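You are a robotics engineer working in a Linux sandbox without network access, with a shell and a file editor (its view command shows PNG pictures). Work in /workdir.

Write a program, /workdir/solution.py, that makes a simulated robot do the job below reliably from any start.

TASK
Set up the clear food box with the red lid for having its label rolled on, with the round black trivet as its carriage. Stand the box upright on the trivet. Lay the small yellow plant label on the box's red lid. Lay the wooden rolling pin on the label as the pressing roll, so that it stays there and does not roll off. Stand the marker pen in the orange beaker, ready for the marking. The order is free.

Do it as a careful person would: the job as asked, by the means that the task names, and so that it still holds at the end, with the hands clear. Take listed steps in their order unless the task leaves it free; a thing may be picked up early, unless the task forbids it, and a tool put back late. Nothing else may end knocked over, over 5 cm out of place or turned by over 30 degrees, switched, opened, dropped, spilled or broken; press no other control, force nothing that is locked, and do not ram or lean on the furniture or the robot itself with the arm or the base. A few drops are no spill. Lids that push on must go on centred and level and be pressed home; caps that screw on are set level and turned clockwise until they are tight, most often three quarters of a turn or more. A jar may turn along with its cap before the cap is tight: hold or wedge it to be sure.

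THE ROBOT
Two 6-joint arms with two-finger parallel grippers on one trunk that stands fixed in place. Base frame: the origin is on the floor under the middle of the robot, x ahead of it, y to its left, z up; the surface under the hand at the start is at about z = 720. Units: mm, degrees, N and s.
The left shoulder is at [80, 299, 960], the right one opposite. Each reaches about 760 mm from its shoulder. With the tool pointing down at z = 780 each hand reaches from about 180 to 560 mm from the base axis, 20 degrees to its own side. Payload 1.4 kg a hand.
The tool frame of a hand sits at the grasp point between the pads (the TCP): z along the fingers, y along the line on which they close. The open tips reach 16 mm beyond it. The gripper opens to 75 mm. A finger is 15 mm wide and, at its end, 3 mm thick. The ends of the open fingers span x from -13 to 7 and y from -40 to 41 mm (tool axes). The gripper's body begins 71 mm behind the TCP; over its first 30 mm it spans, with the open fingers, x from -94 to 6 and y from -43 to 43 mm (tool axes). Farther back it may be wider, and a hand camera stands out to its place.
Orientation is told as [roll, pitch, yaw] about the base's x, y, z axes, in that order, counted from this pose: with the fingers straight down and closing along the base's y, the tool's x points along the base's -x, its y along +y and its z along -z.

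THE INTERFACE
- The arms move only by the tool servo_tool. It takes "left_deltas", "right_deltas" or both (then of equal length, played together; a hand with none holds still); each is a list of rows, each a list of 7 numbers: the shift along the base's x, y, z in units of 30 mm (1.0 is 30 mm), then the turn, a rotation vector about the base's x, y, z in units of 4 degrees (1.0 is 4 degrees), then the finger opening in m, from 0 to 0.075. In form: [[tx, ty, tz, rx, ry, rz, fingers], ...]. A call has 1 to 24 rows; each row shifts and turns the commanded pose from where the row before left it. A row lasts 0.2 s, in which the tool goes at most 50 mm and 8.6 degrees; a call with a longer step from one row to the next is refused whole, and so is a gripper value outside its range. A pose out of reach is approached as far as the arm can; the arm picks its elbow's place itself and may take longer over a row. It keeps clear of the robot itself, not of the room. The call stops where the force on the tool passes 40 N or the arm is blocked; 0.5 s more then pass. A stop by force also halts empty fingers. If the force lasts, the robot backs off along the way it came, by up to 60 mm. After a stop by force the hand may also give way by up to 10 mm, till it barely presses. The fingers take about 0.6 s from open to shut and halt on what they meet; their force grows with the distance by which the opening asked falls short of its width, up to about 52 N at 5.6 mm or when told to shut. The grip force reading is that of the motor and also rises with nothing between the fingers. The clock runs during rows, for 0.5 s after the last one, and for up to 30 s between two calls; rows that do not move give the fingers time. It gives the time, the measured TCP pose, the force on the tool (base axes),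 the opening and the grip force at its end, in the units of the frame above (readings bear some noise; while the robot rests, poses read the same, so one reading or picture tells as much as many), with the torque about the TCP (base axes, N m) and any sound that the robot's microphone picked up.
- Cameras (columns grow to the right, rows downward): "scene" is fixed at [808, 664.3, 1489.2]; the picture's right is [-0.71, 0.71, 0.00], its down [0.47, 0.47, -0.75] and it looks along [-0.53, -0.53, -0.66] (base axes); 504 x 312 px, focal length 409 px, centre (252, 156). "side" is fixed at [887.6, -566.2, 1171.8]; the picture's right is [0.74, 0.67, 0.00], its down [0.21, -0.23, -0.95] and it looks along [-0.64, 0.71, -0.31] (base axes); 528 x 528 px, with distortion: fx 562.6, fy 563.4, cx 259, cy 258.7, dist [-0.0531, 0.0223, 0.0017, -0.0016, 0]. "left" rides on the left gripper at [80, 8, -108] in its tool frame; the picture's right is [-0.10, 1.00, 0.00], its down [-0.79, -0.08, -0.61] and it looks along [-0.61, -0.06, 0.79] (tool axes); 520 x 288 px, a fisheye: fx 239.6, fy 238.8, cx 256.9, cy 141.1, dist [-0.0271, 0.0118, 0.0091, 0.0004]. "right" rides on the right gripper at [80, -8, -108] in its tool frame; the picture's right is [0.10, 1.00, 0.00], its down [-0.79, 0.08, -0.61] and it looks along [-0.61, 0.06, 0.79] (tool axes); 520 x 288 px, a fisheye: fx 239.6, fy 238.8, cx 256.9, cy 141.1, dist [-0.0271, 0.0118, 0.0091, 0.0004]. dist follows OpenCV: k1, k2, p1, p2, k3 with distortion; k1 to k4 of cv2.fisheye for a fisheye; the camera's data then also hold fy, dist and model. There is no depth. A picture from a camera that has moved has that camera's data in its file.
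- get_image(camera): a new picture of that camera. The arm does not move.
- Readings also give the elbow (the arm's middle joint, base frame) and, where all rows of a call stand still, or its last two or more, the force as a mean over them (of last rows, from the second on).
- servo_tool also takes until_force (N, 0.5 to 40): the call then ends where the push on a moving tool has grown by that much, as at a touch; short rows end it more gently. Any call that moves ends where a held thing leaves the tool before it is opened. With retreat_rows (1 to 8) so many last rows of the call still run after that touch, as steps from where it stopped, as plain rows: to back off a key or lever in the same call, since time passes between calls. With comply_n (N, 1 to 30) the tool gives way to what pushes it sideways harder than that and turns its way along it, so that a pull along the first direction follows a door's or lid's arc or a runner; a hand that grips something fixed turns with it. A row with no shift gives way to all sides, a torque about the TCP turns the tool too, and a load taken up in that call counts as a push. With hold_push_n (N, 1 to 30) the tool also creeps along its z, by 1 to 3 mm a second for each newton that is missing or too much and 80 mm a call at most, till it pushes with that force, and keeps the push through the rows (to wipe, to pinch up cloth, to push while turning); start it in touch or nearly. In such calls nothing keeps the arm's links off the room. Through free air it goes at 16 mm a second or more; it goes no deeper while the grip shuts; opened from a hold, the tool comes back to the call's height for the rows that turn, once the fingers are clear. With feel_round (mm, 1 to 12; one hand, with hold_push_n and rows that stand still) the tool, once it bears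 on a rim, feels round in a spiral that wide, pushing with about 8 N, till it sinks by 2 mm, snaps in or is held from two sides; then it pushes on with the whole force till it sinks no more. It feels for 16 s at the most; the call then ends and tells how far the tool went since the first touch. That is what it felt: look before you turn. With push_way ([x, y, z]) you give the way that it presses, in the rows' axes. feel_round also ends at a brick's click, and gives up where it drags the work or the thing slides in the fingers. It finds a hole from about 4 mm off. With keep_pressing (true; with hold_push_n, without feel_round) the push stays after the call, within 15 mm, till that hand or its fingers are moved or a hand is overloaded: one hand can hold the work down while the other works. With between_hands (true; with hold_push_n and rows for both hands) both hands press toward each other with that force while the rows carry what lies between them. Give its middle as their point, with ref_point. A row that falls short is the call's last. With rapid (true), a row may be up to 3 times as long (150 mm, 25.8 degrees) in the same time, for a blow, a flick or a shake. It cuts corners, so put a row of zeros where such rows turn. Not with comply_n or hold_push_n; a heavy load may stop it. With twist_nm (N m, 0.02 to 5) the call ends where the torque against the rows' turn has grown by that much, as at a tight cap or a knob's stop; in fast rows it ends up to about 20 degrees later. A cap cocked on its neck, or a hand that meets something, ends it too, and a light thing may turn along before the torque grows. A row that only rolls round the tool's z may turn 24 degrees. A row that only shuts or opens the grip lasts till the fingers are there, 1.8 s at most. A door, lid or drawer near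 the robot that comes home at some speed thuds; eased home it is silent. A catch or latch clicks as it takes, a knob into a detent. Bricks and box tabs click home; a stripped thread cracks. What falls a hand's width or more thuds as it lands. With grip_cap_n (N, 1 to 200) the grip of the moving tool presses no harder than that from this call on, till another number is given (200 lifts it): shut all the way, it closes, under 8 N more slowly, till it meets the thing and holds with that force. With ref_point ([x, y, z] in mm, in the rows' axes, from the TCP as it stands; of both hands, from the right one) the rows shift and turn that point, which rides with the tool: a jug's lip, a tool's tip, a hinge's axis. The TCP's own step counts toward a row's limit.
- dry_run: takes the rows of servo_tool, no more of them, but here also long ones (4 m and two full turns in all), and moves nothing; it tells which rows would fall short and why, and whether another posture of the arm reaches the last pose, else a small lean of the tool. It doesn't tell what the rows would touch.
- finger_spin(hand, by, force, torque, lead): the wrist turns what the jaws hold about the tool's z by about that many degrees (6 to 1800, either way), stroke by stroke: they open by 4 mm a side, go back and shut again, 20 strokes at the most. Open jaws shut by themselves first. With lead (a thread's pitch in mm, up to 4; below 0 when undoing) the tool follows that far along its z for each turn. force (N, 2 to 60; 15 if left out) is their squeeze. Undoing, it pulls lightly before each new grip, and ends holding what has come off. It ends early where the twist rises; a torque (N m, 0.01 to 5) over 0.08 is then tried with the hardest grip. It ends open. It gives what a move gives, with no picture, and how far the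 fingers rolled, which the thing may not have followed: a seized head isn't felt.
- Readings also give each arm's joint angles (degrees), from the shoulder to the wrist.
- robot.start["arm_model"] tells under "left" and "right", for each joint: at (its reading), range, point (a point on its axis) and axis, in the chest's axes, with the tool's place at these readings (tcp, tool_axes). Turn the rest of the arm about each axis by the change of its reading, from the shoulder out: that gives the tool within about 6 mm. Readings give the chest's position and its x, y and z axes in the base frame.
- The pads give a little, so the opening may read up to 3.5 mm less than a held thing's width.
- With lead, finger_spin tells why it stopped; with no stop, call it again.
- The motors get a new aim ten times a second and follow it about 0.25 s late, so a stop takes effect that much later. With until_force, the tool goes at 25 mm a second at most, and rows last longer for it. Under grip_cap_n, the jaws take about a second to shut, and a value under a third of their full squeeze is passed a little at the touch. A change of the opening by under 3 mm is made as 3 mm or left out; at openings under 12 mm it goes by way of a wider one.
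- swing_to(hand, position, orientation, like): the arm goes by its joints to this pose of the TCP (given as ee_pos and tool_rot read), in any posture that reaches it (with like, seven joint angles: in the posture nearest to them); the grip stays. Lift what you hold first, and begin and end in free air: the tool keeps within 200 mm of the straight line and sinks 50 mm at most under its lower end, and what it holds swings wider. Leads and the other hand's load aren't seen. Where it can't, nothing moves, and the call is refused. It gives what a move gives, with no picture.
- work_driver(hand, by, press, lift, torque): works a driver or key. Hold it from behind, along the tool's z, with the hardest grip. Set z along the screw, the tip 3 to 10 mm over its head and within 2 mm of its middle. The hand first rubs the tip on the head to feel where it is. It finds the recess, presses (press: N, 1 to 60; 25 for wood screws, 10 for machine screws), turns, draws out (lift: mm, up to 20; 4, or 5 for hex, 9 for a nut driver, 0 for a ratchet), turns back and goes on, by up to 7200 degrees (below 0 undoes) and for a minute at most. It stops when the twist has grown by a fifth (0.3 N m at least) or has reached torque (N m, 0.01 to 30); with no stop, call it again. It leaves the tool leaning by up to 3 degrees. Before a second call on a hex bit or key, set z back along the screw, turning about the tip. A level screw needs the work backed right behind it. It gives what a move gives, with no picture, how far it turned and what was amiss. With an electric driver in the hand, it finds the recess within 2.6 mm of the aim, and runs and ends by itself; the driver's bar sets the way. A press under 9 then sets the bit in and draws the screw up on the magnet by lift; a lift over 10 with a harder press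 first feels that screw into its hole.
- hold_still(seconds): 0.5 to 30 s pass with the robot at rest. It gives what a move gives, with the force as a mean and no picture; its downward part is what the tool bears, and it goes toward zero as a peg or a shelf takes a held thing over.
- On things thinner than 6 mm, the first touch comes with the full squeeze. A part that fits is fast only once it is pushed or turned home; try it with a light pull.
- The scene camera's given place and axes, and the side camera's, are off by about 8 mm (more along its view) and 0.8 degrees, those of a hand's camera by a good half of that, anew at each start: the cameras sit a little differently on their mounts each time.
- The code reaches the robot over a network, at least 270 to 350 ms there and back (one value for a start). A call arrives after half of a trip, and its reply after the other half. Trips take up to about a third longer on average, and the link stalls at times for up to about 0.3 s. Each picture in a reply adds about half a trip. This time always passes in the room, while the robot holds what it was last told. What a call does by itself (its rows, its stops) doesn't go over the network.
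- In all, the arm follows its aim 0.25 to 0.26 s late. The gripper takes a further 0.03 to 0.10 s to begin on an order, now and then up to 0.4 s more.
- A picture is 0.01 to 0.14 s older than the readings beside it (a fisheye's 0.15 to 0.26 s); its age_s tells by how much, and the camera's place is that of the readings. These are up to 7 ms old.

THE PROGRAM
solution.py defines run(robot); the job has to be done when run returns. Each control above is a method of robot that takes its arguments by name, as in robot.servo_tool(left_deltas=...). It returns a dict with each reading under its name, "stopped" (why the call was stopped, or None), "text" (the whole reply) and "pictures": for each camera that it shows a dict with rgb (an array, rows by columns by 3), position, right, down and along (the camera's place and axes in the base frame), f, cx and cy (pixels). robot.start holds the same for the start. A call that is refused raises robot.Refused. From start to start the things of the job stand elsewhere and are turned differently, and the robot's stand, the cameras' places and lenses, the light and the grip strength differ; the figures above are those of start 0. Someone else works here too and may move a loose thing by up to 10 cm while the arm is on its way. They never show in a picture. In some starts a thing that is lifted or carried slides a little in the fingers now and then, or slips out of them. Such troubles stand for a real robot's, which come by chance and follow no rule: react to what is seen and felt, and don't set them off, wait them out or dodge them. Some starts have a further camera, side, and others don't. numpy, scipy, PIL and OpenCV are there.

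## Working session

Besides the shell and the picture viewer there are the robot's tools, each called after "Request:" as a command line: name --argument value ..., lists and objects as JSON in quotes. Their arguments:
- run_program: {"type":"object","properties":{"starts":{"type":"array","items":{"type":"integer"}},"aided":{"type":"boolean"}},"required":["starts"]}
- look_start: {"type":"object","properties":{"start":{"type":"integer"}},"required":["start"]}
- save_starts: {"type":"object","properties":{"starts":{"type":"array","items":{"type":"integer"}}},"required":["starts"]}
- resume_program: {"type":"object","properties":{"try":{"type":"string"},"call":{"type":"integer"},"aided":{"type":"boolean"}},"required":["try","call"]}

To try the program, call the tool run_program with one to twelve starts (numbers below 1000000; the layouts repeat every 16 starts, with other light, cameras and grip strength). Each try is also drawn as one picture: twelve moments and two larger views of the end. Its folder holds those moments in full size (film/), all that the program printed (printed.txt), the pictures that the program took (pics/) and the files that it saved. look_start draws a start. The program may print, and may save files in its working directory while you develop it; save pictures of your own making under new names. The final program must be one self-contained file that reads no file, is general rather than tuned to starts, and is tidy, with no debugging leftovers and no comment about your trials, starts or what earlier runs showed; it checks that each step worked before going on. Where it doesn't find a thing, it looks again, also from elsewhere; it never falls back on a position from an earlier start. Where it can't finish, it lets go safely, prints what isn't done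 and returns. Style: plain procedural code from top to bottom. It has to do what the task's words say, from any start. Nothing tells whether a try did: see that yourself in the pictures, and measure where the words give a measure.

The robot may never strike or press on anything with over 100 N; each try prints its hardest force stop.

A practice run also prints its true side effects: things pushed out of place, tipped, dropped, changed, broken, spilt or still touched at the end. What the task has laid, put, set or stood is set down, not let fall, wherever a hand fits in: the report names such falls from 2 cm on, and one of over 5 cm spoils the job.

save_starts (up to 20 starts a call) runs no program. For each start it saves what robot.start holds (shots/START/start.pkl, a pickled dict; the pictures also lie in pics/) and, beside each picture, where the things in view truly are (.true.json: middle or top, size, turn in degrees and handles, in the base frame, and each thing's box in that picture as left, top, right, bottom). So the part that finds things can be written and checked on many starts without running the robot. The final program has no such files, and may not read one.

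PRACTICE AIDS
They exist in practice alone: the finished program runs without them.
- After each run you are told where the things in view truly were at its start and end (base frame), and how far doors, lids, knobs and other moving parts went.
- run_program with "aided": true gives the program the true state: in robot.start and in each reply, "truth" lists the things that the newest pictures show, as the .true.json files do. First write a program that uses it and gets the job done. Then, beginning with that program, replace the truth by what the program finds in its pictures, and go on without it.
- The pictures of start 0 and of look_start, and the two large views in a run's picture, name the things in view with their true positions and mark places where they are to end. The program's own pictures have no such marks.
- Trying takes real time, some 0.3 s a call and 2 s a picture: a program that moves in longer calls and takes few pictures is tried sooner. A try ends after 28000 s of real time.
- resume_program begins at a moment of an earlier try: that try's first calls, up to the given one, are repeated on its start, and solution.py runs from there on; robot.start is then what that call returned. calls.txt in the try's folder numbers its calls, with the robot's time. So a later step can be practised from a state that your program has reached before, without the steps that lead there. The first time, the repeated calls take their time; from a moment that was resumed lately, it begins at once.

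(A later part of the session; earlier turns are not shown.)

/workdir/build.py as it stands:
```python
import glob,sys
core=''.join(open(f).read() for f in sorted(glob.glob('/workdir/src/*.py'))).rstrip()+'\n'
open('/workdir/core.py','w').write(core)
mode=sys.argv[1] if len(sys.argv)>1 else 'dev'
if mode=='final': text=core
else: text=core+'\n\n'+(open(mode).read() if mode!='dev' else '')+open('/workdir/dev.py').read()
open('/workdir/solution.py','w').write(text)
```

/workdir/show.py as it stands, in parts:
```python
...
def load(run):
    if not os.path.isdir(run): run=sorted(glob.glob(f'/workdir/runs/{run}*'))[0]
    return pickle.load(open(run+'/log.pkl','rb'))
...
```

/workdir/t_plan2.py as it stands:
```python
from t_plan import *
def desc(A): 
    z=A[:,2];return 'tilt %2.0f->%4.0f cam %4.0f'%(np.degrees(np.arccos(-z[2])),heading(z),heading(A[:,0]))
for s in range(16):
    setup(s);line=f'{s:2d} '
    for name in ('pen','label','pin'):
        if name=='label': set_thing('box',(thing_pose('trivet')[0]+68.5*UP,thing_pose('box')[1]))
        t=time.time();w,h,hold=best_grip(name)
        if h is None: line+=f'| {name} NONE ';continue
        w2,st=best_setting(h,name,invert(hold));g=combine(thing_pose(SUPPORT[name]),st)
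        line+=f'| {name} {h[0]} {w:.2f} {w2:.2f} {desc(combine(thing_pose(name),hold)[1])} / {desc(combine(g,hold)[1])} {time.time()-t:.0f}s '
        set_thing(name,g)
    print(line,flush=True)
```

```bash
cd /workdir && cat src/d_vision.py src/e_look.py
```

```text
# ---------------------------------------------------------------- pictures

def given_pose(picture):
    axes = np.array([picture["right"], picture["down"], picture["along"]], float).T
    return np.array(picture["position"], float), squared(axes)


def material_maps(rgb):
    """For each material, side by side: how much each pixel stands out as it, and whether its shade suits."""
    red, green, blue = np.moveaxis(cv2.GaussianBlur(rgb.astype(np.float32), (0, 0), 0.7), 2, 0)
    total = red + green + blue + 45
    bright, greenness, warmth = np.log(total), (2 * green - red - blue) / total, (red - blue) / total
    colour = np.dstack([bright, greenness, warmth, np.maximum(bright - 6.1, 0)])
    maps = []
    for contrast, shades, leeway in MATERIALS.values():
        levels, greens, warms = np.transpose(shades)
        miss = np.linalg.norm([(bright - np.clip(bright, levels[0], levels[-1])) / 0.2,
                               (greenness - np.interp(bright, levels, greens)) / leeway[0],
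                               (warmth - np.interp(bright, levels, warms)) / leeway[1]], axis=0)
        maps.append(np.dstack([colour @ contrast, np.clip(2.5 - 1.5 * miss, 0, 1)]))
    return np.hstack(maps).astype(np.float32)


def steady_picture(camera):
    """A hand may swing on after a move, unseen by the readings: wait for two pictures that agree."""
    last = None
    for _ in range(8):
        picture = world["robot"].get_image(camera=camera)["pictures"][camera]
        grey = np.log(picture["rgb"].astype(np.float32).mean(2) + 20)
        detail = unit((cv2.GaussianBlur(grey, (0, 0), 2) - cv2.GaussianBlur(grey, (0, 0), 6)).ravel())
        if camera not in HANDS or last is not None and detail @ last > 0.99:
            break
        last = detail
    return picture


def take_view(camera):
    picture = steady_picture(camera)
    if camera in HANDS:
        world["read"][camera] = combine(given_pose(picture), invert(world["mount"][camera]))
        fade_play(camera)
    view = {"camera": camera, "picture": picture, "maps": material_maps(picture["rgb"])}
    view["clear"] = clear_pixels(view)
    return view


def camera_pose(view, state=None):
    camera = view["camera"]
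    if camera in HANDS:
        error, pose = values(camera + " mount", state), world["mount"][camera]
    else:
        error, pose = values(camera, state), given_pose(view["picture"])
    pose = pose[0] + error[:3], turn(error[3:]) @ pose[1]
    return combine(tool_pose(camera, state), pose) if camera in HANDS else pose


def project(view, eye, points):
    picture = view["picture"]
    x, y, z = np.moveaxis((points - eye[0]) @ eye[1], -1, 0)
    k = picture.get("dist")
    if picture.get("model") == "fisheye":
        radius = np.hypot(x, y) + 1e-9
        angle = np.arctan2(radius, z)
        scale = angle * np.polyval([*k[::-1], 1], np.minimum(angle, 1.4) ** 2) / radius
        a, b = x * scale, y * scale
    else:
        a, b = x / np.maximum(z, 1), y / np.maximum(z, 1)
        if k is not None:
            r2 = np.minimum(a * a + b * b, 1.0)
            scale = np.polyval([k[4], k[1], k[0], 1], r2)
            a, b = (a * scale + 2 * k[2] * a * b + k[3] * (r2 + 2 * a * a),
                    b * scale + k[2] * (r2 + 2 * b * b) + 2 * k[3] * a * b)
    return np.stack([picture["f"] * a + picture["cx"] - 0.5,
                     picture.get("fy", picture["f"]) * b + picture["cy"] - 0.5], -1)


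def sample(image, pixels):
    pixels = pixels.astype(np.float32)
    return cv2.remap(image, pixels[..., 0], pixels[..., 1], cv2.INTER_LINEAR)


def sample_material(maps, pixels, material):
    width = maps.shape[1] // len(MATERIALS)
    columns = np.clip(pixels[..., 0], 0, width - 1) + width * material
    return np.moveaxis(sample(maps, np.stack([columns, pixels[..., 1]], -1)), -1, 0)


def along_line(line, count, eye):
    """Points on a line of corners that look evenly spaced from the eye, and its direction at each."""
    steps, ranges = np.diff(line, axis=0), np.linalg.norm(line - eye, axis=1)
    run = np.r_[0, np.cumsum(np.linalg.norm(np.diff(unit(line - eye), axis=0), axis=1))]
    at = (np.arange(count) + 0.5) * run[-1] / count
    k = np.searchsorted(run, at) - 1
    before, after = (at - run[k]) * ranges[k], (run[k + 1] - at) * ranges[k + 1]
    return line[k] + steps[k] * (before / (before + after))[:, None], unit(steps[k])


def outline(corners, eye):
    """The closed line round a convex part as seen from `eye`."""
    rays = corners - eye
    ahead = unit(unit(rays).mean(0))
    across = unit(np.cross(ahead, [0.3, 0.9, 0.1]))
    flat = rays @ np.array([across, np.cross(ahead, across)]).T / np.maximum(rays @ ahead, 1)[:, None]
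    order = cv2.convexHull((1000 * flat).astype(np.float32), returnPoints=False)[:, 0]
    return corners[np.r_[order, order[0]]]


def edges(name, pose, eye):
    """Points on a thing's outline, the inward direction at each and its material's number."""
    eye = pose[1].T @ (eye - pose[0])
    lines = [outline(corners, eye) for _, corners, _ in PARTS[name]]
    walls = [unit(np.cross(line[:-1] - eye, np.diff(line, axis=0))) for line in lines]
    found = []
    for k, (material, _, count) in enumerate(PARTS[name]):
        points, way = along_line(lines[k], count, eye)
        inward = unit(np.cross(points - eye, way))
        free = np.ones(count, bool)
        for wall in walls[:k] + walls[k + 1:]:
            free &= ((points - inward - eye) @ wall.T).min(1) < 0
        found.append(np.c_[points, inward, np.full(count, list(MATERIALS).index(material))][free])
    found = np.vstack(found)
    return found[:, :3], found[:, 3:6], found[:, 6]


def finger_edges(gap, eye):
    line = FINGER_EDGE + [0, gap / 2, 0]
    tip = [along_line(line[4:6], 2, eye), along_line(line, 30, eye)]
    points, way = np.vstack([t[0] for t in tip]), np.vstack([t[1] for t in tip])
    points, way = np.vstack([points, points * [1, -1, 1]]), np.vstack([way, way * [-1, 1, -1]])
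    return points, unit(np.cross(points - eye, way)), np.full(len(points), list(MATERIALS).index("finger"))


def clear_pixels(view):
    """1 where the picture shows the room, 0 at its border and where it shows the robot."""
    picture, camera, eye = view["picture"], view["camera"], camera_pose(view)
    clear = np.zeros(picture["rgb"].shape[:2], np.float32)
    clear[3:-3, 3:-3] = 1
    rows, columns = np.indices(clear.shape)
    clear[np.hypot(columns - picture["cx"], rows - picture["cy"]) > 1.06 * picture["f"]] = 0
    for hand in HANDS:
        solids = hand_solids(round(read_gap(hand)))[:4 if hand == camera else None]
        bodies = [carried(tool_pose(hand), corners) for corners, _ in solids]
        if camera not in HANDS:
            points, cube = chain(hand, read_joints(hand))[1], block(*[(-30, 30)] * 3)
            bodies += [np.vstack([a + cube, b + cube]) for a, b in zip(points[1:3], points[2:4])]
        for corners in bodies:
            line = along_line(outline(corners, eye[0]), 100, eye[0])[0]
            if hand == camera or ((line - eye[0]) @ eye[1][:, 2]).min() > 20:
                line = project(view, eye, line).round().astype(np.int32)
                cv2.fillPoly(clear, [line], 0)
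                cv2.polylines(clear, [line], True, 0, 5)
    return clear


def edge_model(view, names, state, unknowns=True):
    """The edges of these things (and of the fingers) as a function of the state, made linear.

    Gives their pixels, inward normals, materials and owners, which of them are in view,
    and the pixels' derivatives.
    """
    camera, eye = view["camera"], camera_pose(view, state)[0]

    def frame(name, at):
        return tool_pose(camera, at) if name == "fingers" else thing_pose(name, at)

    def points(at, step=0.0):
        return np.vstack([carried(frame(name, at), f[0] + step * f[1]) for name, f in zip(names, found)])

    def pixels(at, step=0.0):
        return project(view, camera_pose(view, at), points(at, step))

    found = [finger_edges(read_gap(camera), world["mount"][camera][0]) if name == "fingers"
             else edges(name, frame(name, state), eye) for name in names]
    owner = np.concatenate([[name] * len(f[0]) for name, f in zip(names, found)])
    here, places = pixels(state), points(state)
    shown = (owner == "fingers") | (sample(view["clear"], here[None])[0] > 0.9)
    for other in set(world["axes"]) - world["lost"]:
        for _, planes in SOLIDS[other]:
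            shown &= (owner == other) | ~screened(places + UP, eye, frame(other, state), planes)
    slopes = np.zeros((*here.shape, len(state)))
    for key in SLOT if unknowns else ():
        if key.split()[0] in (camera, *names, *map(world["held"].get, names)):
            for k in SLOT[key]:
                slopes[..., k] = (pixels(state + 0.01 * np.eye(len(state))[k]) - here) / 0.01
    return here, unit(pixels(state, 0.1) - here), np.hstack([f[2] for f in found]), owner, shown, slopes


def nearest_edges(view, pixels, normals, material, reach):
    """How far along its normal each edge lies in the picture, and how clear it is (0 to 1)."""
    steps = np.arange(-reach - 1.5, reach + 1.75, 0.5)
    likeness, suits = sample_material(view["maps"], pixels[:, None] + steps[:, None] * normals[:, None],
                                      material[:, None])
    rise, steps = likeness[:, 4:] - likeness[:, :-4], steps[2:-2]
    suits = 0.2 + 0.8 * np.maximum(suits[:, 5:-1], suits[:, 6:])
    peak = suits * (rise[:, 1:-1] >= rise[:, :-2]) * (rise[:, 1:-1] > rise[:, 2:])
    worth = peak * np.tanh(rise[:, 1:-1]) * np.exp(-0.5 * (steps[1:-1] / reach) ** 2)
    n, k = np.arange(len(pixels)), worth.argmax(1)
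    before, top, after = rise[n, k], rise[n, k + 1], rise[n, k + 2]
    fine = 0.25 * (before - after) / np.minimum(before - 2 * top + after, -1e-6)
    return steps[k + 1] + np.clip(fine, -0.5, 0.5), peak[n, k] * np.clip(np.tanh(2.5 * top), 0, 1)


def align(view, names):
    """Draw many states from the filter's spread and give the one whose edges fit best."""
    state, random = world["state"], np.random.default_rng(0)
    pixels, normals, material, owner, shown, slopes = edge_model(view, names, state)
    covered = ~shown & (sample(view["clear"], pixels[None])[0] > 0.9)
    root = np.linalg.cholesky(world["cov"])
    moves = slopes.reshape(-1, len(state)) @ root
    best = np.zeros((1, len(state)))
    for blur, scale in ((5, 1.0), (3.5, 0.45), (2.5, 0.25), (1.5, 0.12)):
        draws = best[random.integers(len(best), size=3000)] + scale * random.normal(size=(3000, len(state)))
        at = pixels + (draws @ moves.T).reshape(len(draws), -1, 2)
        maps = cv2.GaussianBlur(view["maps"], (0, 0), blur / 2)
        inner, suits = sample_material(maps, at + blur * normals, material)
        outer = sample_material(maps, at - blur * normals, material)[0]
        clear = np.where(owner == "fingers", shown, sample(view["clear"], at) * ~covered)
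        fit = (np.tanh(inner - outer) * (0.2 + suits) * clear).sum(1)
        best = draws[np.argsort(-fit)[:12]]
    return state + root @ best[0]


def fit_edges(view, names, state, reaches=(6, 4, 3, 2)):
    """One update of the filter, begun at `state`.

    Gives the new state and covariance, and for each thing the share of its visible outline
    that matched and the share that is visible.
    """
    prior = np.linalg.inv(world["cov"])
    for reach in reaches:
        pixels, normals, material, owner, shown, slopes = edge_model(view, names, state)
        slopes = np.einsum("nck,nc->nk", slopes, normals)
        offset, clarity = nearest_edges(view, pixels, normals, material, reach)
        step = np.zeros(len(state))
        for _ in range(5):
            weight = shown * clarity / (1 + ((offset - slopes @ step) * 3 / reach) ** 2) / 2.5
            information = prior + slopes.T @ (slopes * weight[:, None])
            step = np.linalg.solve(information, slopes.T @ (weight * offset)
                                   + prior @ (world["state"] - state))
        state = state + step
    matched = shown * clarity * (np.abs(offset - slopes @ step) < 1.3)
    shares = {name: (matched[owner == name].sum() / max(shown[owner == name].sum(), 1),
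                     shown[owner == name].mean()) for name in names}
    return state, np.linalg.inv(information), shares


def candidates(view, name, z, low, high):
    """The likeliest poses of a thing lying at height z between two corners of the table."""
    eye, pitch, cells = camera_pose(view), 3.0, 40
    margin = int(1.3 * max(np.abs(corners).max() for _, corners, _ in PARTS[name]) / pitch) + 24
    grid = (np.arange(cells + 2 * margin) - margin - cells // 2) * pitch
    found = []
    for x, y in itertools.product(*[np.arange(a + 60, b + 59, 120) for a, b in zip(low, high)]):
        middle = np.array([x, y, z])
        pixels = project(view, eye, middle + np.dstack(np.meshgrid(grid, grid, [0], indexing="ij")))
        clear = sliding_window_view(sample(view["clear"], pixels) > 0.9, (cells, cells))
        if not clear[margin, margin].any():
            continue
        maps = {k: sliding_window_view(sample_material(view["maps"], pixels, k).copy(), (cells, cells), (1, 2))
                for k in {list(MATERIALS).index(part[0]) for part in PARTS[name]}}
        depth = np.clip(1.5 * np.linalg.norm(middle - eye[0]) / view["picture"]["f"], 3.5, 5)
        for angle in HEADINGS[name]:
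            pose = (middle, turn([0, 0, angle]))
            points, inward, material = edges(name, pose, eye[0])
            rays = carried(pose, np.array([points + depth * inward, points - depth * inward])) - eye[0]
            spots = (eye[0] + rays * (z - eye[0][2]) / np.minimum(rays[..., 2:], -1) - middle)[..., :2]
            spots = np.clip(np.round(spots / pitch).astype(int) + margin, 0, 2 * margin)
            fit, count = 0, 0
            for k, (likeness, suits) in maps.items():
                inner, outer = (tuple(s.T) for s in spots[:, material == k])
                shown = clear[inner] & clear[outer]
                fit += (np.tanh(likeness[inner] - likeness[outer]) * (0.2 + 0.8 * suits[inner]) * shown).sum(0)
                count += shown.sum(0)
            fit = fit / np.maximum(count, 0.7 * len(points))
            i, j = np.unravel_index(fit.argmax(), fit.shape)
            found.append((fit[i, j], middle + [grid[margin + i], grid[margin + j], 0], pose[1]))
    best = []
    for fit, place, axes in sorted(found, key=lambda f: -f[0]):
        if fit > 0.15 and len(best) < 4 and all(np.linalg.norm(place - p) > 15 or axes[:, 0] @ a[:, 0] < 0
                                                for p, a in best):
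            best.append((place, axes))
    return best




# ---------------------------------------------------------------- looking

WORKPLACE = np.array([[200, -480], [800, 600]])
TOP = {"trivet": 9, "box": 9}
MAY_LIE_ON = {"box": ["trivet"], "label": ["trivet", "box"], "pin": ["trivet", "box"], "pen": ["trivet", "box"]}


def merit(share):
    matched, shown = share
    return matched * min(1, shown / 0.6)


def remembered():
    return copy.deepcopy({key: world[key] for key in ("state", "cov", "axes", "lost")})


def match(view, names):
    """Update the filter with those of these things that are in view and match.  Gives their shares."""
    if names:
        _, _, _, owner, shown, _ = edge_model(view, names, world["state"], unknowns=False)
        names = [name for name in names if shown[owner == name].mean() > 0.15]
    names = names + ["fingers"] * (view["camera"] in HANDS)
    if not names:
        return {}
    state, cov, shares = fit_edges(view, names, align(view, names))
    good = [name for name in names if shares[name][0] > 0.4]
    if good and good != names:
        state, cov, better = fit_edges(view, good, align(view, good))
        shares.update(better)
    if good:
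        world.update(state=state, cov=cov)
    return shares


def search_areas(name):
    """Heights at which a thing may lie, each with two corners of the area to search."""
    if name not in world["lost"]:
        place = thing_pose(name)[0]
        return [(place[2], place[:2] - 120, place[:2] + 120)]
    areas = [(TABLE + HEIGHT[name], *WORKPLACE)] + [(TABLE + 93, *WORKPLACE)] * (name == "label")
    for other in set(MAY_LIE_ON.get(name, ())) - world["lost"]:
        place = thing_pose(other)[0]
        areas.append((place[2] + TOP[other] + HEIGHT[name], place[:2] - 60, place[:2] + 60))
    return areas


def search(view, name):
    """The pose at which a thing fits the picture best, whatever was known of it, and its merit."""
    trials = [pose for area in search_areas(name) for pose in candidates(view, name, *area)]
    kept, best = remembered(), (0, None)
    for pose in trials:
        set_thing(name, pose)
        state, _, shares = fit_edges(view, [name], world["state"])
        best = max(best, (merit(shares[name]), thing_pose(name, state)), key=lambda trial: trial[0])
    world.update(kept)
    return best


def look(camera, wanted):
    """Take a picture and learn from it, seeking the wanted things if they are not where they were.

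    Gives how well each thing matched.
    """
    view, known = take_view(camera), sorted(set(PARTS) - world["lost"])
    for name in known:
        loosen(name, SLIDE[name] if world["held"].get(name) == camera else [0.3, 0.3, 0, 0, 0, 0.2])
    before, found = remembered(), {}
    shares = match(view, known)
    for name in wanted:
        matched, shown = shares.get(name, (0, 0))
        if name not in known or name not in world["held"] and matched < 0.75 and shown > 0.3:
            worth, pose = search(view, name)
            if worth > max(0.55, merit((matched, shown)) + 0.2):
                found[name] = pose
            elif matched < 0.3 and shown > 0.6:
                world["lost"].add(name)
    if any(shares.get(name, (0, 0))[0] > 0.4 for name in found):
        world.update(before)
        shares = match(view, [name for name in known if name not in found])
    for name, pose in found.items():
        set_thing(name, pose)
        world["state"], world["cov"], share = fit_edges(view, [name], world["state"])
        shares.update(share)
    return {name: merit(shares.get(name, (0, 0))) for name in PARTS}
```

View /workdir/start0/pics/000_scene.png

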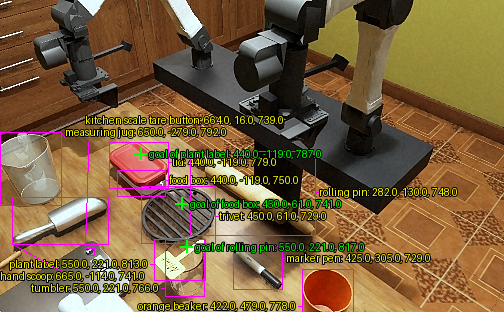

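```bash
cd /workdir && cat show.py mont.py; ls runs; ls runs/013*; python3 - <<'E'
import json,glob
for t in json.load(open(glob.glob('/workdir/shots/0/pics/*scene.true.json')[0]))['things']: print(t)
E
```

```text
"""python3 show.py run [cams|all|#n,...] [scale] [cols] [redo]: model edges over the logged pictures"""
import sys,os,pickle,types,glob
os.environ['OMP_NUM_THREADS']='1';os.environ['OPENBLAS_NUM_THREADS']='1'
import core
from core import *
from mont import mont
np.set_printoptions(precision=1,suppress=True,linewidth=200)
def load(run):
    if not os.path.isdir(run): run=sorted(glob.glob(f'/workdir/runs/{run}*'))[0]
    return pickle.load(open(run+'/log.pkl','rb'))
def restore(e,which):
    world.clear();world.update(copy.deepcopy(e[which]))
    world['robot']=types.SimpleNamespace(get_image=lambda camera:{'pictures':{camera:e['pic']}})
def view_of(e):
    v={"camera":e['cam'],"picture":e['pic'],"maps":material_maps(e['pic']['rgb'])};v['clear']=clear_pixels(v);return v
def draw(e,scale=2,gain=True):
    v=view_of(e);rgb=e['pic']['rgb'][...,::-1]
    if gain: rgb=(255*(rgb/255.)**0.7).astype(np.uint8)
    img=cv2.resize(rgb,None,fx=scale,fy=scale,interpolation=cv2.INTER_CUBIC)
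    names=sorted(set(world['axes'])-world['lost'])+['fingers']*(e['cam'] in HANDS)
    if names:
        px,nr,mat,own,shown,_=edge_model(v,names,world['state'],False)
        off,cl=nearest_edges(v,px,nr,mat,2)
        for p,s,o,c in zip(px,shown,off,cl):
            if np.abs(p).max()<3000:
                col=(255,128,0) if not s else (0,255,0) if c>.5 and abs(o)<1.3 else (0,255,255) if c>.15 and abs(o)<1.3 else (255,0,255)
                cv2.circle(img,tuple(np.round(((p+.5)*scale-.5)*16).astype(int).tolist()),20,col,-1,cv2.LINE_AA,4)
    return img
if __name__=='__main__':
    L=load(sys.argv[1]);sel=sys.argv[2].split(',');scale=float(sys.argv[3]);ims=[];lab=[]
    for e in L:
        if e['cam'] in sel or str(e['n']) in sel or sel==['all']:
            if len(sys.argv)>5 and sys.argv[5]=='redo': restore(e,'before');out=look(e['cam'],*e['args'][0],**e['args'][1])
            else: restore(e,'after');out=e['out']
            ims.append(draw(e,scale));lab.append(f"#{e['n']} {e['cam']} "+' '.join(f'{k}:{x:.2f}' for k,x in out.items() if x))
    mont(ims,'/workdir/v/show.png',int(sys.argv[4]),1,lab)
import sys,cv2,numpy as np
def mont(files,out,cols,scale=1.0,labels=None):
    ims=[cv2.imread(f) if isinstance(f,str) else f for f in files]
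    ims=[cv2.resize(i,None,fx=scale,fy=scale,interpolation=cv2.INTER_CUBIC) for i in ims]
    h=max(i.shape[0] for i in ims);w=max(i.shape[1] for i in ims)
    rows=(len(ims)+cols-1)//cols
    M=np.zeros((rows*h,cols*w,3),np.uint8)
    for k,i in enumerate(ims):
        if labels: cv2.putText(i,str(labels[k]),(4,16),0,0.5,(0,255,255),1)
        M[k//cols*h:k//cols*h+i.shape[0],k%cols*w:k%cols*w+i.shape[1]]=i
    cv2.imwrite(out,M)
if __name__=='__main__':
    mont(sys.argv[4:],sys.argv[1],int(sys.argv[2]),float(sys.argv[3]),[ '/'.join(f.split('/')[-3:]) for f in sys.argv[4:]])
002_start0
003_start2
003_start5
003_start8
006_start2
007_start2
007_start8
008_start8
009_start11
009_start2
010_start11
010_start2
011_start11
011_start2
012_start11
012_start2
012_start5
013_start11
013_start2
014_start11
014_start2
015_start11
015_start2
r3_2
r3_5
r3_8
runs/013_start11:
calls.txt
dev.txt
film
film.png
log.pkl
mov.pkl
pics
printed.txt
solution.py

runs/013_start2:
calls.txt
dev.txt
film
film.png
log.pkl
mov.pkl
pics
printed.txt
solution.py
{'name': 'food box', 'centre': [440.0, -119.0, 750.0], 'size': [162.0, 90.0, 61.0], 'yaw': -90.0, 'tilt': 0, 'foot_top_z': [720.0, 781.0], 'box': [117, 170, 165, 196]}
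{'name': 'trivet', 'centre': [450.0, 61.0, 729.0], 'size': [180.0, 180.0, 18.0], 'yaw': -90.0, 'tilt': 0, 'foot_top_z': [720.0, 738.0], 'box': [141, 186, 215, 243]}
{'name': 'plant label', 'centre': [550.0, 221.0, 813.0], 'size': [62.0, 105.0, 2.0], 'yaw': -90.0, 'tilt': 0, 'foot_top_z': [812.0, 814.0], 'box': [154, 239, 205, 280]}
{'name': 'lid', 'centre': [440.0, -119.0, 779.0], 'size': [170.0, 98.0, 17.0], 'yaw': -90.0, 'tilt': 0, 'foot_top_z': [771.0, 788.0], 'box': [109, 142, 168, 188]}
{'name': 'rolling pin', 'centre': [282.0, 130.0, 748.0], 'size': [420.0, 55.0, 55.0], 'yaw': 93.0, 'tilt': 0, 'foot_top_z': [720.0, 775.0], 'handles': [[289.0, -40.0, 748.0], [275.0, 300.0, 748.0]], 'box': [190, 151, 315, 235]}
{'name': 'marker pen', 'centre': [425.0, 305.0, 729.0], 'size': [135.0, 20.0, 18.0], 'yaw': 90.0, 'tilt': 0, 'foot_top_z': [720.0, 738.0], 'box': [233, 246, 282, 289]}
{'name': 'orange beaker', 'centre': [422.0, 479.0, 778.0], 'size': [90.0, 88.0, 115.0], 'yaw': -23.0, 'tilt': 0, 'foot_top_z': [720.0, 835.0], 'box': [302, 269, 353, 312]}
{'name': 'measuring jug', 'centre': [650.0, -279.0, 792.0], 'size': [173.0, 120.0, 145.0], 'yaw': -110.0, 'tilt': 0, 'foot_top_z': [720.0, 865.0], 'handles': [[623.0, -354.0, 800.0]], 'box': [0, 132, 61, 205]}
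{'name': 'hand scoop', 'centre': [665.0, -114.0, 741.0], 'size': [219.0, 75.0, 41.0], 'yaw': -4.0, 'tilt': 0, 'foot_top_z': [720.0, 761.0], 'handles': [[730.0, -117.0, 745.0]], 'box': [12, 197, 108, 244]}
{'name': 'tumbler', 'centre': [550.0, 221.0, 766.0], 'size': [80.0, 78.0, 92.0], 'yaw': -90.0, 'tilt': 0, 'foot_top_z': [720.0, 812.0], 'box': [165, 239, 204, 296]}
{'name': 'kitchen scale tare button', 'centre': [664.0, 16.0, 739.0], 'handles': [[664.0, 16.0, 741.0]], 'moves': 'slides', 'axis': [0.0, 0.0, -1.0], 'now': -0.0, 'shut_open': [0.0, 2.0], 'box': [85, 248, 94, 255]}
```

```bash
cd /workdir && python3 build.py dev && python3 t_plan2.py
```

```text
 0 | pen l 0.97 0.97 tilt 13->  52 cam   91 / tilt 70-> -15 cam  161 2s | label l 1.00 1.00 tilt 30->   0 cam  180 / tilt 30-> -90 cam   90 0s | pin l 0.97 0.97 tilt 10->   3 cam   93 / tilt 20->  -0 cam   90 0s 
 1 | pen l 0.98 0.98 tilt 13->  21 cam   60 / tilt 70-> -65 cam  111 6s | label l 0.91 0.91 tilt 40->   0 cam  180 / tilt 41-> -58 cam  102 0s | pin r 0.99 0.99 tilt 25->  36 cam  -87 / tilt 25->  38 cam  -85 1s 
 2 | pen l 0.12 0.22 tilt 15->  42 cam -138 / tilt 85->  61 cam -119 1s | label l 0.99 0.99 tilt 40->   0 cam  180 / tilt 40-> -80 cam  100 0s | pin r 1.00 1.00 tilt 25->  38 cam  -85 / tilt 25->  38 cam  -85 1s 
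 3 | pen l 0.97 0.97 tilt 13->-148 cam  173 / tilt 70-> -55 cam  129 4s | label l 1.00 1.00 tilt 40->   0 cam  180 / tilt 40-> -90 cam   90 1s | pin r 1.00 1.00 tilt 10->  -4 cam  -94 / tilt 10->  -0 cam  -90 0s 
 4 | pen l 1.00 1.00 tilt 10-> 105 cam  105 / tilt 70->  57 cam -123 1s | label l 0.99 0.99 tilt 40->   0 cam  180 / tilt 40-> -80 cam  100 0s | pin r 1.00 1.00 tilt 25->  38 cam  -85 / tilt 25->  38 cam  -85 1s 
 5 | pen l 0.48 0.97 tilt  8-> 147 cam   57 / tilt 80-> -31 cam  157 2s | label l 0.92 0.92 tilt 40->   0 cam  180 / tilt 41-> -68 cam   92 0s | pin r 1.00 1.00 tilt 10->  -0 cam  -90 / tilt 10->  -0 cam  -90 1s 
 6 | pen l 0.66 0.95 tilt  8-> 141 cam   51 / tilt 70-> -30 cam  159 1s | label l 1.00 1.00 tilt 30->   0 cam  180 / tilt 30-> -90 cam   90 0s | pin l 0.96 0.96 tilt 10->   3 cam   93 / tilt 20->   0 cam   90 1s 
 7 | pen l 0.97 0.97 tilt 10->-109 cam -109 / tilt 70-> -46 cam  134 3s | label l 0.79 0.81 tilt 40->   0 cam  180 / tilt 41-> -58 cam  102 0s | pin r 1.00 1.00 tilt 25->  31 cam  -92 / tilt 25->  38 cam  -85 1s 
 8 | pen l 1.00 1.00 tilt 13-> -78 cam -117 / tilt 70-> -12 cam  172 1s | label l 0.99 0.99 tilt 40->   0 cam  180 / tilt 40-> -80 cam  100 1s | pin l 1.00 1.00 tilt 25-> -38 cam   85 / tilt 25-> -38 cam   85 0s 
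 9 | pen l 0.99 0.99 tilt 10->  82 cam   82 / tilt 70-> -47 cam  133 3s | label l 1.00 1.00 tilt 30->   0 cam  180 / tilt 30-> -90 cam   90 0s | pin l 0.97 0.97 tilt 10->  -1 cam   89 / tilt 20->  -0 cam   90 1s 
10 | pen l 0.95 0.95 tilt  8->  20 cam  110 / tilt 80-> -48 cam  124 2s | label l 0.97 0.97 tilt 40->   0 cam  180 / tilt 40-> -70 cam  110 0s | pin l 0.96 0.96 tilt 25-> -41 cam   82 / tilt 33-> -28 cam   82 1s 
11 | pen l 0.18 0.18 tilt 15->  69 cam -111 / tilt 85-> -54 cam  126 2s | label l 0.91 0.91 tilt 40->   0 cam  180 / tilt 41-> -58 cam  102 0s | pin r 1.00 1.00 tilt 10->  -0 cam  -90 / tilt 10->  -0 cam  -90 1s 
12 | pen NONE | label l 1.00 1.00 tilt 30->   0 cam  180 / tilt 30-> -90 cam   90 0s | pin l 1.00 1.00 tilt 25-> -38 cam   85 / tilt 25-> -38 cam   85 0s 
13 | pen NONE | label l 0.92 0.92 tilt 40->   0 cam  180 / tilt 41-> -68 cam   92 0s | pin r 0.97 0.97 tilt 25->  40 cam  -83 / tilt 33->  28 cam  -82 1s 
14 | pen l 1.00 1.00 tilt 10-> 146 cam  146 / tilt 70-> -49 cam  131 2s | label l 1.00 1.00 tilt 30->   0 cam  180 / tilt 30-> -90 cam   90 0s | pin l 1.00 1.00 tilt 25-> -38 cam   85 / tilt 25-> -38 cam   85 0s 
15 | pen l 0.95 0.95 tilt  8-> -26 cam -116 / tilt 80-> -25 cam  163 1s | label l 0.92 0.92 tilt 40->   0 cam  180 / tilt 41-> -68 cam   92 0s | pin l 0.96 0.96 tilt 25-> -42 cam   81 / tilt 33-> -28 cam   82 1s 
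```

Request:
run_program --starts '[0,4]' --aided true

```text
start 0: the program ran to its end; ended at 272 s after 153 calls; force stops 0; side effects: none; picture: runs/016_start0/film.png
truly, at the start (base frame, mm): food box middle [440.0, -119.0, 750.0], turned -90.0 degrees; trivet middle [450.0, 61.0, 729.0], turned -90.0 degrees; plant label middle [550.0, 221.0, 813.0], turned -90.0 degrees; lid middle [440.0, -119.0, 779.0], turned -90.0 degrees; rolling pin middle [282.0, 130.0, 748.0], turned 93.0 degrees; marker pen middle [425.0, 305.0, 729.0], turned 90.0 degrees; orange beaker middle [422.0, 479.0, 778.0], turned -23.0 degrees; measuring jug middle [650.0, -279.0, 792.0], turned -110.0 degrees; hand scoop middle [665.0, -114.0, 741.0], turned -4.0 degrees; tumbler middle [550.0, 221.0, 766.0], turned -90.0 degrees; kitchen scale tare button middle [664.0, 16.0, 739.0], slid to -0.0 (shut 0.0, open 2.0)
truly, at the end (base frame, mm): food box middle [452.0, 61.0, 768.0], turned -89.0 degrees; trivet middle [450.0, 61.0, 729.0], turned -90.0 degrees; plant label middle [452.0, 24.0, 806.0], turned -179.0 degrees; lid middle [452.0, 61.0, 797.0], turned -89.0 degrees; rolling pin middle [282.0, 130.0, 748.0], turned 93.0 degrees; marker pen middle [433.0, 468.0, 790.0], turned 133.0 degrees; orange beaker middle [422.0, 479.0, 778.0], turned -23.0 degrees; tumbler middle [550.0, 221.0, 766.0], turned -90.0 degrees; measuring jug middle [650.0, -279.0, 792.0], turned -110.0 degrees; kitchen scale tare button middle [664.0, 16.0, 739.0], slid to -0.0 (shut 0.0, open 2.0)
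truly, parts that move: kitchen scale tare button slides from 0 (shut) to 2 (open) mm: -0 at the start, -0 to -0 on the way, -0 at the end

start 4: the program ran to its end; ended at 260 s after 159 calls; force stops 0; side effects: none; picture: runs/016_start4/film.png
truly, at the start (base frame, mm): food box middle [490.0, -207.0, 750.0], turned -90.0 degrees; trivet middle [500.0, -27.0, 729.0], turned -90.0 degrees; plant label middle [600.0, 133.0, 813.0], turned -90.0 degrees; lid middle [490.0, -207.0, 779.0], turned -90.0 degrees; rolling pin middle [350.0, -17.0, 748.0], turned -90.0 degrees; marker pen middle [439.0, 241.0, 729.0], turned 105.0 degrees; orange beaker middle [508.0, 392.0, 778.0], turned -123.0 degrees; tumbler middle [600.0, 133.0, 766.0], turned -90.0 degrees
truly, at the end (base frame, mm): food box middle [505.0, -27.0, 768.0], turned -93.0 degrees; trivet middle [500.0, -27.0, 729.0], turned -90.0 degrees; plant label middle [491.0, -55.0, 807.0], turned -161.0 degrees; lid middle [505.0, -27.0, 797.0], turned -93.0 degrees; rolling pin middle [350.0, -17.0, 748.0], turned -90.0 degrees; marker pen middle [516.0, 377.0, 790.0], turned 129.0 degrees; orange beaker middle [508.0, 391.0, 778.0], turned -123.0 degrees; tumbler middle [600.0, 133.0, 766.0], turned -90.0 degrees; kitchen scale tare button middle [714.0, -72.0, 739.0], slid to -0.0 (shut 0.0, open 2.0); hand scoop middle [715.0, -202.0, 741.0], turned -4.0 degrees
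truly, parts that move: kitchen scale tare button slides from 0 (shut) to 2 (open) mm: -0 at the start, -0 to -0 on the way, -0 at the end
```

```bash
cd /workdir && cut -c1-230 runs/016_start0/dev.txt
```

```text
#1 t=3 travel<park<survey  13 l [339.7 340.5 990.4] F[2.6 0.1 1.4] gap 74.9 g0  
#2 t=7 travel<park<survey  13 r [ 338.4 -339.3  989.1] F[2.5 0.6 1. ] gap 74.9 g0  
#3 look scene 9.7s box:0.98[ 8 -4 0] trivet:0.86[10 -2 0] beaker:0.87[ 8 -2 -1] label:0.99[ 7 -3 0] pen:0.97[ 6 -2 0] pin:0.92[ 9 -1 0]
#4 look side 1.4s box:0.82[7 2 1] trivet:0.83[3 4 0] beaker:0.87[5 3 0] label:0.99[5 2 0] pen:0.73[4 2 0] pin:0.72[7 3 0]
#6 look left 0.9s box:0.96[8 0 1] trivet:0.87[5 1 0] label:0.99[6 1 0] pen:0.89[5 1 0] pin:0.96[7 1 0]
#8 look right 0.5s box:0.92[ 6 -1 0] trivet:0.76[3 1 0] beaker:1.00[4 1 0] pen:0.81[3 0 0] pin:0.84[5 0 0]
#9 t=29 travel<take  17 l [407.9 237.9 833.2] F[-2.4  1.6  1.5] gap 39.9 g0  
#11 look left 0.4s trivet:0.27[ 6 -1 0] label:0.99[7 0 0] pen:0.75[6 0 0] pin:0.59[9 0 0]
#12 look scene 0.3s box:0.98[ 9 -1 1] trivet:0.81[7 0 0] beaker:0.87[7 1 0] label:1.00[7 0 0] pen:0.99[6 0 0] pin:0.61[8 1 0]
#13 t=34 glide<take  11 l [414.5 253.3 773.5] F[-1.1 -0.2  2.1] gap 39.9 g0  
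#15 look left 0.4s label:0.98[8 0 0] pen:0.72[6 0 0] pin:0.45[9 1 0]
#16 t=38 glide<take  8 l [417.7 260.1 744.1] F[-3.   1.1  1.4] gap 39.9 g0  
#18 look left 0.3s label:1.00[8 0 0] pen:0.60[6 0 0] pin:0.49[10 1 0]
#19 t=41 glide<take  3 l [418.  261.2 738.8] F[ 2.5 -1.3  0.8] gap 39.9 g0  
#20 t=42 glide<settle<take  3 l [418.7 261.  739.8] F[-1.3  0.  -1.6] gap 39.9 g0  
#21 t=44 glide<settle<take  2 l [420.9 259.1 740.4] F[-0.6  0.6 -0.9] gap 39.9 g0  
#22 t=47 grip<take {'grip_cap_n': 30} 6 l [421.3 258.3 740.3] F[ 0.2 -0.  -0.7] gap 15.7 g31  
#23 t=49 exert<take  8 l [421.5 258.2 740.4] F[-0.4  0.1 -0.1] gap 15.7 g31  
#24 t=52 glide<take  9 l [421.1 258.7 789.8] F[ 0.2  0.6 -2.2] gap 15.7 g31  
#26 look left 0.4s label:0.99[8 0 0] pen:0.43[ 7 0 -2] pin:0.56[10 1 0]
#27 t=60 travel<put  24 l [425.2 275.  986.1] F[ 3.7 -1.8  1. ] gap 15.7 g30  
#28 t=66 travel<put  24 l [443.4 432.7 977.9] F[3.4 2.  1.2] gap 15.7 g30  
#29 t=70 travel<put  13 l [423.7 472.9 988.6] F[0.6 0.7 1.2] gap 15.7 g31  
#31 look left 0.4s box:0.93[ 9 -2 1] trivet:0.38[7 0 0] label:0.38[7 0 0] pen:0.26[ 9 -2 0]
#32 look scene 0.7s box:0.99[ 9 -2 1] trivet:0.85[ 8 0 -1] beaker:0.81[8 1 0] label:0.98[7 0 0] pen:0.34[ 9 -2 0] pin:0.92[9 1 0]
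#33 t=76 glide<put  15 l [424.5 472.4 916.7] F[-0.1  0.6  1.2] gap 15.7 g30  
#35 look left 0.7s box:0.88[ 9 -2 1] trivet:0.75[9 0 0] label:0.88[8 0 0] pen:0.19[9 0 0]
#36 look scene 0.6s box:0.99[ 9 -2 1] trivet:0.85[ 9 0 -1] beaker:0.67[8 1 0] label:1.00[8 0 0] pen:0.16[9 0 0] pin:0.93[9 1 0]
#37 t=82 glide<put  12 l [424.4 471.  857.9] F[-0.5 -0.4  1.7] gap 15.7 g30  
#39 look left 0.6s box:0.80[ 8 -2 0] trivet:0.81[ 8 -1 -1] beaker:0.75[6 1 0] label:0.18[ 7 -1 0]
#40 look scene 0.3s box:0.99[ 8 -2 0] trivet:0.84[ 8 -1 -1] beaker:0.38[6 1 0] label:0.99[ 7 -1 0] pin:0.93[8 0 0]
#41 t=86 glide<put  4 l [422.1 472.5 849.2] F[0.5 0.3 1.3] gap 15.7 g30  
#42 t=89 exert<let_go<put  8 l [422.  472.5 849. ] F[0.1 0.4 1.4] gap 15.7 g30  
#43 t=91 grip<let_go<put  6 l [422.6 472.9 849.5] F[-0.2  0.5  1.4] gap 21.7 g0  
#44 t=94 grip<let_go<put  6 l [421.  472.7 848. ] F[-0.9 -2.   1.5] gap 39.9 g0  
#45 t=97 glide<let_go<put  13 l [373.1 500.6 871.8] F[ 1.7 -1.6 -1.4] gap 39.9 g0  
#46 t=102 travel<park<survey  19 l [328.1 337.6 991.8] F[-0.6  0.6 -2.1] gap 74.9 g0  
#47 look scene 0.3s box:0.99[ 8 -2 0] trivet:0.88[ 8 -1 -1] beaker:0.77[7 1 0] label:0.99[ 7 -1 0] pen:LOST pin:0.93[8 0 0]
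#48 look side 0.8s box:0.81[ 8 -2 0] trivet:0.87[ 5 0 -1] beaker:0.83[7 1 0] label:0.99[ 7 -1 0] pen:LOST pin:0.70[8 0 0]
#50 look left 0.4s box:0.97[ 9 -2 0] trivet:0.89[ 6 0 -1] beaker:0.33[7 1 0] label:0.99[ 7 -1 0] pen:LOST pin:0.94[8 0 0]
#52 look right 0.3s box:0.92[ 9 -2 0] trivet:0.75[ 6 -1 -1] beaker:0.95[7 1 0] pen:LOST pin:0.86[8 0 0]
#53 t=113 travel<carry_box  23 l [405.9  22.1 864.2] F[-3.1  2.3  0.1] gap 0.0 g10  
#55 look left 0.5s box:0.96[ 8 -2 0] trivet:0.82[ 6 -1 -1] label:0.99[7 0 0] pen:LOST
#56 t=118 travel<carry_box  12 r [ 408.3 -257.4  876.3] F[-0.3 -0.7  1.9] gap 0.0 g40  
#58 look right 0.6s box:0.88[ 8 -2 0] trivet:0.73[ 6 -1 -1] beaker:0.89[7 1 0] label:0.88[ 7 -1 0] pen:LOST
#59 t=122 glide<carry_box  11 l [422.9  -3.9 810.4] F[-3.   3.2  1.9] gap 0.0 g11 | r [ 420.1 -234.1  815.6] F[-1.1 -0.5  1. ] gap 0.0 g40  
#61 look left 0.5s box:0.95[ 7 -2 0] trivet:0.79[ 7 -1 -1] label:0.94[7 0 0] pen:LOST
#63 look right 0.6s box:0.89[ 7 -2 0] trivet:0.69[ 6 -2 -1] beaker:0.77[8 1 0] label:0.27[ 7 -1 0] pen:LOST
#64 t=128 glide<carry_box  9 l [429.7 -21.6 781. ] F[-3.2  3.   1. ] gap 0.0 g11 | r [ 429.8 -217.5  787.4] F[-3.5  0.1  2. ] gap 0.0 g40  
#66 look left 0.4s box:0.99[ 7 -2 0] trivet:0.78[ 7 -2 -1] pen:LOST
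#68 look right 0.5s box:0.84[ 6 -3 0] trivet:0.54[ 6 -2 -1] beaker:0.57[8 1 0] pen:LOST
#69 look scene 0.3s box:0.56[ 6 -3 0] trivet:0.81[ 7 -2 -1] beaker:0.80[8 0 0] label:1.00[ 7 -1 0] pen:LOST pin:0.92[8 0 0]
#70 t=134 glide<carry_box  4 l [429.4 -23.3 777.8] F[-4.3  2.7  1.3] gap 0.0 g11 | r [ 428.5 -213.3  782.9] F[-0.3 -0.9  1.6] gap 0.0 g40  
#71 t=135 glide<carry_box  3 l [429.7 -25.1 777.6] F[-3.4  3.6  1.3] gap 0.0 g11 | r [ 428.7 -211.5  783.1] F[-3.  -1.6  1. ] gap 0.0 g39  
#72 t=138 exert<carry_box  8 l [429.2 -26.7 778. ] F[-4.4  6.5  0.8] gap 0.0 g10 | r [ 428.8 -210.1  783.7] F[-0.2 -5.3  0. ] gap 0.0 g39  
#74 look left 0.4s box:0.97[ 7 -2 1] trivet:0.76[ 7 -2 -1] pen:LOST
#76 look right 0.5s box:0.82[ 6 -3 1] trivet:0.58[ 7 -2 -1] beaker:0.42[8 0 0] pen:LOST
#77 t=144 glide<bring<carry_box  9 l [427.3 -26.8 811.4] F[ 2.9  3.  -3.6] gap 0.0 g10 | r [ 430.1 -210.   819.6] F[-0.4 -3.3 -2.6] gap 0.0 g40  
#79 look right 0.6s box:0.90[ 5 -2 -1] trivet:0.62[ 7 -2 -1] beaker:0.68[7 0 0] pen:LOST
#81 look left 0.6s box:0.95[ 5 -3 0] trivet:0.79[ 7 -2 -1] label:0.91[ 7 -2 0] pen:LOST
#82 t=152 glide<bring<carry_box  21 l [436.1 151.5 819.4] F[ 1.6  3.  -1.4] gap 0.0 g11 | r [441.9 -30.  826.8] F[-4.5 -6.9 -0.7] gap 0.0 g40  
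#84 look right 0.7s box:0.93[ 7 -3 -2] trivet:0.41[ 6 -3 -1] beaker:0.88[ 7 -1 0] label:0.75[ 6 -2 0] pen:LOST
#86 look left 0.6s box:0.95[ 7 -3 -3] trivet:0.37[ 6 -3 -1] label:0.20[ 6 -3 0] pen:LOST
#87 t=159 glide<bring<carry_box  11 l [438.5 153.4 796.4] F[0.3 3.4 1.5] gap 0.0 g10 | r [438.1 -27.4 801.7] F[-2.1 -5.7  3. ] gap 0.0 g39  
#89 look right 0.6s box:0.95[ 5 -4 -2] trivet:0.41[ 6 -3 -1] beaker:0.86[ 7 -1 0] label:0.76[ 6 -3 0] pen:LOST
#91 look left 0.6s box:0.93[ 5 -3 -2] trivet:0.40[ 6 -3 -1] pen:LOST
#92 t=165 exert<carry_box  8 l [439.5 155.  794.9] F[0.1 0.7 1.3] gap 0.0 g10 | r [438.5 -28.4 799.9] F[-1.4 -1.8  0.8] gap 0.0 g40  
#93 t=167 glide<carry_box  5 l [437.3 165.9 794.9] F[ 2.6 -1.  -1.4] gap 0.0 g10 | r [438.4 -40.4 795.5] F[ 4.8  3.2 -0.7] gap 0.0 g40  
#94 t=170 glide<carry_box  10 l [420.3 187.9 848.7] F[-0.3 -0.4 -0.9] gap 0.0 g11 | r [422.5 -62.2 848.7] F[ 3.3  2.4 -1.3] gap 0.0 g39  
#95 t=173 travel<park<survey  14 l [333.8 335.6 993.7] F[ 0.4  0.  -1.4] gap 74.9 g0  
#96 t=178 travel<park<survey  21 r [ 339.4 -329.9  992.6] F[ 3.2  0.5 -0.6] gap 74.9 g0  
#97 look scene 0.3s box:0.95[ 5 -4 0] trivet:0.87[ 6 -2 -1] beaker:0.80[ 8 -1 0] label:1.00[ 6 -2 0] pen:LOST pin:0.92[7 0 0]
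#98 look side 1.0s box:0.71[ 5 -3 0] trivet:0.68[ 3 2 -1] beaker:0.80[ 8 -1 0] label:0.99[ 6 -2 0] pen:LOST pin:0.60[7 0 0]
#100 look left 0.4s box:0.96[ 6 -3 0] trivet:0.93[ 4 0 -1] beaker:0.24[ 8 -1 0] label:1.00[ 6 -2 0] pen:LOST pin:0.89[7 0 0]
#102 look right 0.4s box:0.99[ 5 -3 0] trivet:0.85[ 4 -1 -1] beaker:0.92[ 8 -1 0] pen:LOST pin:0.85[ 6 -1 0]
#103 t=188 travel<take  14 l [495.9 221.9 905.7] F[-4.   1.3 -0.3] gap 31.8 g0  
#105 look left 0.5s box:0.57[ 6 -3 0] label:0.72[ 6 -3 0] pen:LOST
#106 look scene 0.3s box:0.81[ 6 -3 0] trivet:0.85[ 5 -1 -1] beaker:0.79[ 8 -1 0] label:0.95[ 6 -3 0] pen:LOST pin:0.93[6 0 0]
#107 t=194 glide<take  11 l [532.3 223.  852.1] F[-4.8  0.6  0.1] gap 31.8 g0  
#109 look left 0.5s box:0.43[ 6 -3 0] label:0.53[ 6 -3 0] pen:LOST
#110 t=198 glide<take  8 l [549.8 222.  828. ] F[-4.2  0.4  0.4] gap 31.8 g0  
#112 look left 0.3s box:0.31[ 6 -3 0] label:0.65[ 6 -2 0] pen:LOST
#113 t=201 glide<take  5 l [547.3 223.1 819.8] F[ 0.4 -0.5  1.7] gap 31.8 g0  
#114 t=202 glide<settle<take  2 l [544.9 221.2 819.2] F[-0.6 -0.4  0.3] gap 31.8 g0  
#115 t=204 glide<settle<take  2 l [546.4 221.7 820.1] F[ 2.   0.3 -1.3] gap 31.8 g0  
#116 t=207 grip<take {'grip_cap_n': 8} 6 l [546.8 221.6 820.3] F[ 3.1 -0.5 -0.4] gap 10.1 g23  
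#117 t=210 exert<take  8 l [546.7 221.6 820.4] F[ 3.1 -0.6  0.2] gap 10.1 g23  
#118 t=212 glide<take  9 l [549.1 221.4 870.2] F[ 0.4 -0.7 -2.8] gap 10.1 g24  
#120 look left 0.3s box:0.37[ 6 -3 0] label:0.60[10 -4 -2] pen:LOST
#121 t=220 travel<put  24 l [473.8  66.4 879. ] F[-7.8  3.1 -1.6] gap 10.1 g23  
#122 t=222 travel<put  9 l [455.9  38.4 882.6] F[-4.7  2.1 -0.4] gap 10.1 g23  
#124 look left 0.3s box:0.60[ 6 -3 0] label:0.35[ 6 -6 -1] pen:LOST pin:0.32[ 6 -1 0]
#125 look scene 0.7s box:0.75[ 6 -3 0] trivet:0.77[ 6 -2 -1] beaker:0.79[ 9 -1 0] label:0.18[ 5 -6 -1] pen:LOST pin:0.91[ 6 -1 0]
#126 t=228 glide<put  8 l [451.3  34.5 850.1] F[-0.1  0.5  1.9] gap 10.1 g23  
#128 look left 0.6s box:0.62[ 6 -3 0] label:0.29[ 4 -6 -2] pen:LOST pin:0.31[ 6 -1 0]
#129 look scene 0.4s box:0.82[ 6 -3 0] trivet:0.75[ 6 -2 -1] beaker:0.79[ 9 -2 0] label:0.30[ 4 -4 -1] pen:LOST pin:0.94[ 6 -1 0]
#130 t=232 glide<put  6 l [449.2  34.3 827.3] F[-1.4 -0.1  2.2] gap 10.1 g23  
#132 look left 0.7s box:0.43[ 6 -3 0] label:0.24[ 5 -2 -1] pen:LOST pin:0.36[ 6 -1 0]
#133 look scene 0.4s box:0.85[ 6 -3 0] trivet:0.82[ 7 -2 -1] beaker:0.79[ 9 -2 0] label:0.34[ 5 -3 -2] pen:LOST pin:0.92[ 7 -1 0]
#134 t=237 glide<put  5 l [449.9  35.3 817.6] F[ 0.4 -0.7  2.1] gap 10.1 g24  
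#135 t=238 glide<settle<put  2 l [451.1  34.6 818. ] F[ 2.7 -1.5 -0.8] gap 10.1 g24  
#136 t=241 exert<let_go<put  8 l [451.1  34.6 818.1] F[ 2.1 -1.5 -0.3] gap 10.1 g23  
#137 t=243 grip<let_go<put  6 l [452.5  34.  818.2] F[ 3.3 -1.6 -0.2] gap 15.0 g0  
#138 t=245 grip<let_go<put  6 l [452.8  34.5 818.2] F[ 0.5 -0.4 -0.4] gap 31.8 g0  
#139 t=249 glide<let_go<put  13 l [452.8  65.4 867.4] F[ 0.8  0.  -1.6] gap 31.8 g0  
#140 t=254 travel<park<survey  23 l [330.5 337.1 991.8] F[3.3 0.7 1.7] gap 74.9 g0  
#141 look scene 0.3s box:0.94[ 5 -3 0] trivet:0.81[ 7 -2 -1] beaker:0.77[ 9 -2 0] label:0.98[ 7 -3 0] pen:LOST pin:0.93[ 6 -1 0]
#142 look side 0.8s box:0.81[ 5 -3 0] trivet:0.54[ 6 -2 -1] beaker:0.80[ 9 -2 0] label:0.98[ 7 -4 0] pen:LOST pin:0.55[ 7 -1 0]
#144 look left 0.4s box:0.89[ 5 -3 0] trivet:0.92[ 6 -2 -1] beaker:0.30[ 9 -2 0] label:0.64[ 7 -4 0] pen:LOST pin:0.91[ 7 -1 0]
#146 look right 0.5s box:0.96[ 5 -3 0] trivet:0.90[ 6 -3 -1] beaker:0.94[ 9 -2 0] label:0.84[ 7 -4 0] pen:LOST pin:0.82[ 7 -1 0]
#147 t=264 travel<take  17 l [265.9 137.2 845.8] F[1.1 0.7 1.1] gap 74.9 g0  
#149 look left 1.0s box:0.67[ 5 -3 0] trivet:0.43[ 6 -3 -1] label:0.56[ 6 -4 0] pen:LOST pin:0.48[ 6 -1 0]
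#150 look scene 0.3s box:0.93[ 5 -3 0] trivet:0.81[ 6 -3 -1] beaker:0.79[ 9 -2 0] label:0.99[ 6 -4 0] pen:LOST pin:0.91[ 6 -1 0]
#151 t=270 glide<take  11 l [273.4 137.6 781.3] F[-0.1 -0.7  1.7] gap 74.9 g0  
#153 look left 0.9s box:0.82[ 5 -3 0] trivet:0.25[ 7 -3 -1] label:0.36[ 7 -4 -1] pen:LOST pin:0.31[ 7 -1 0]
cpu 44.107552289
```

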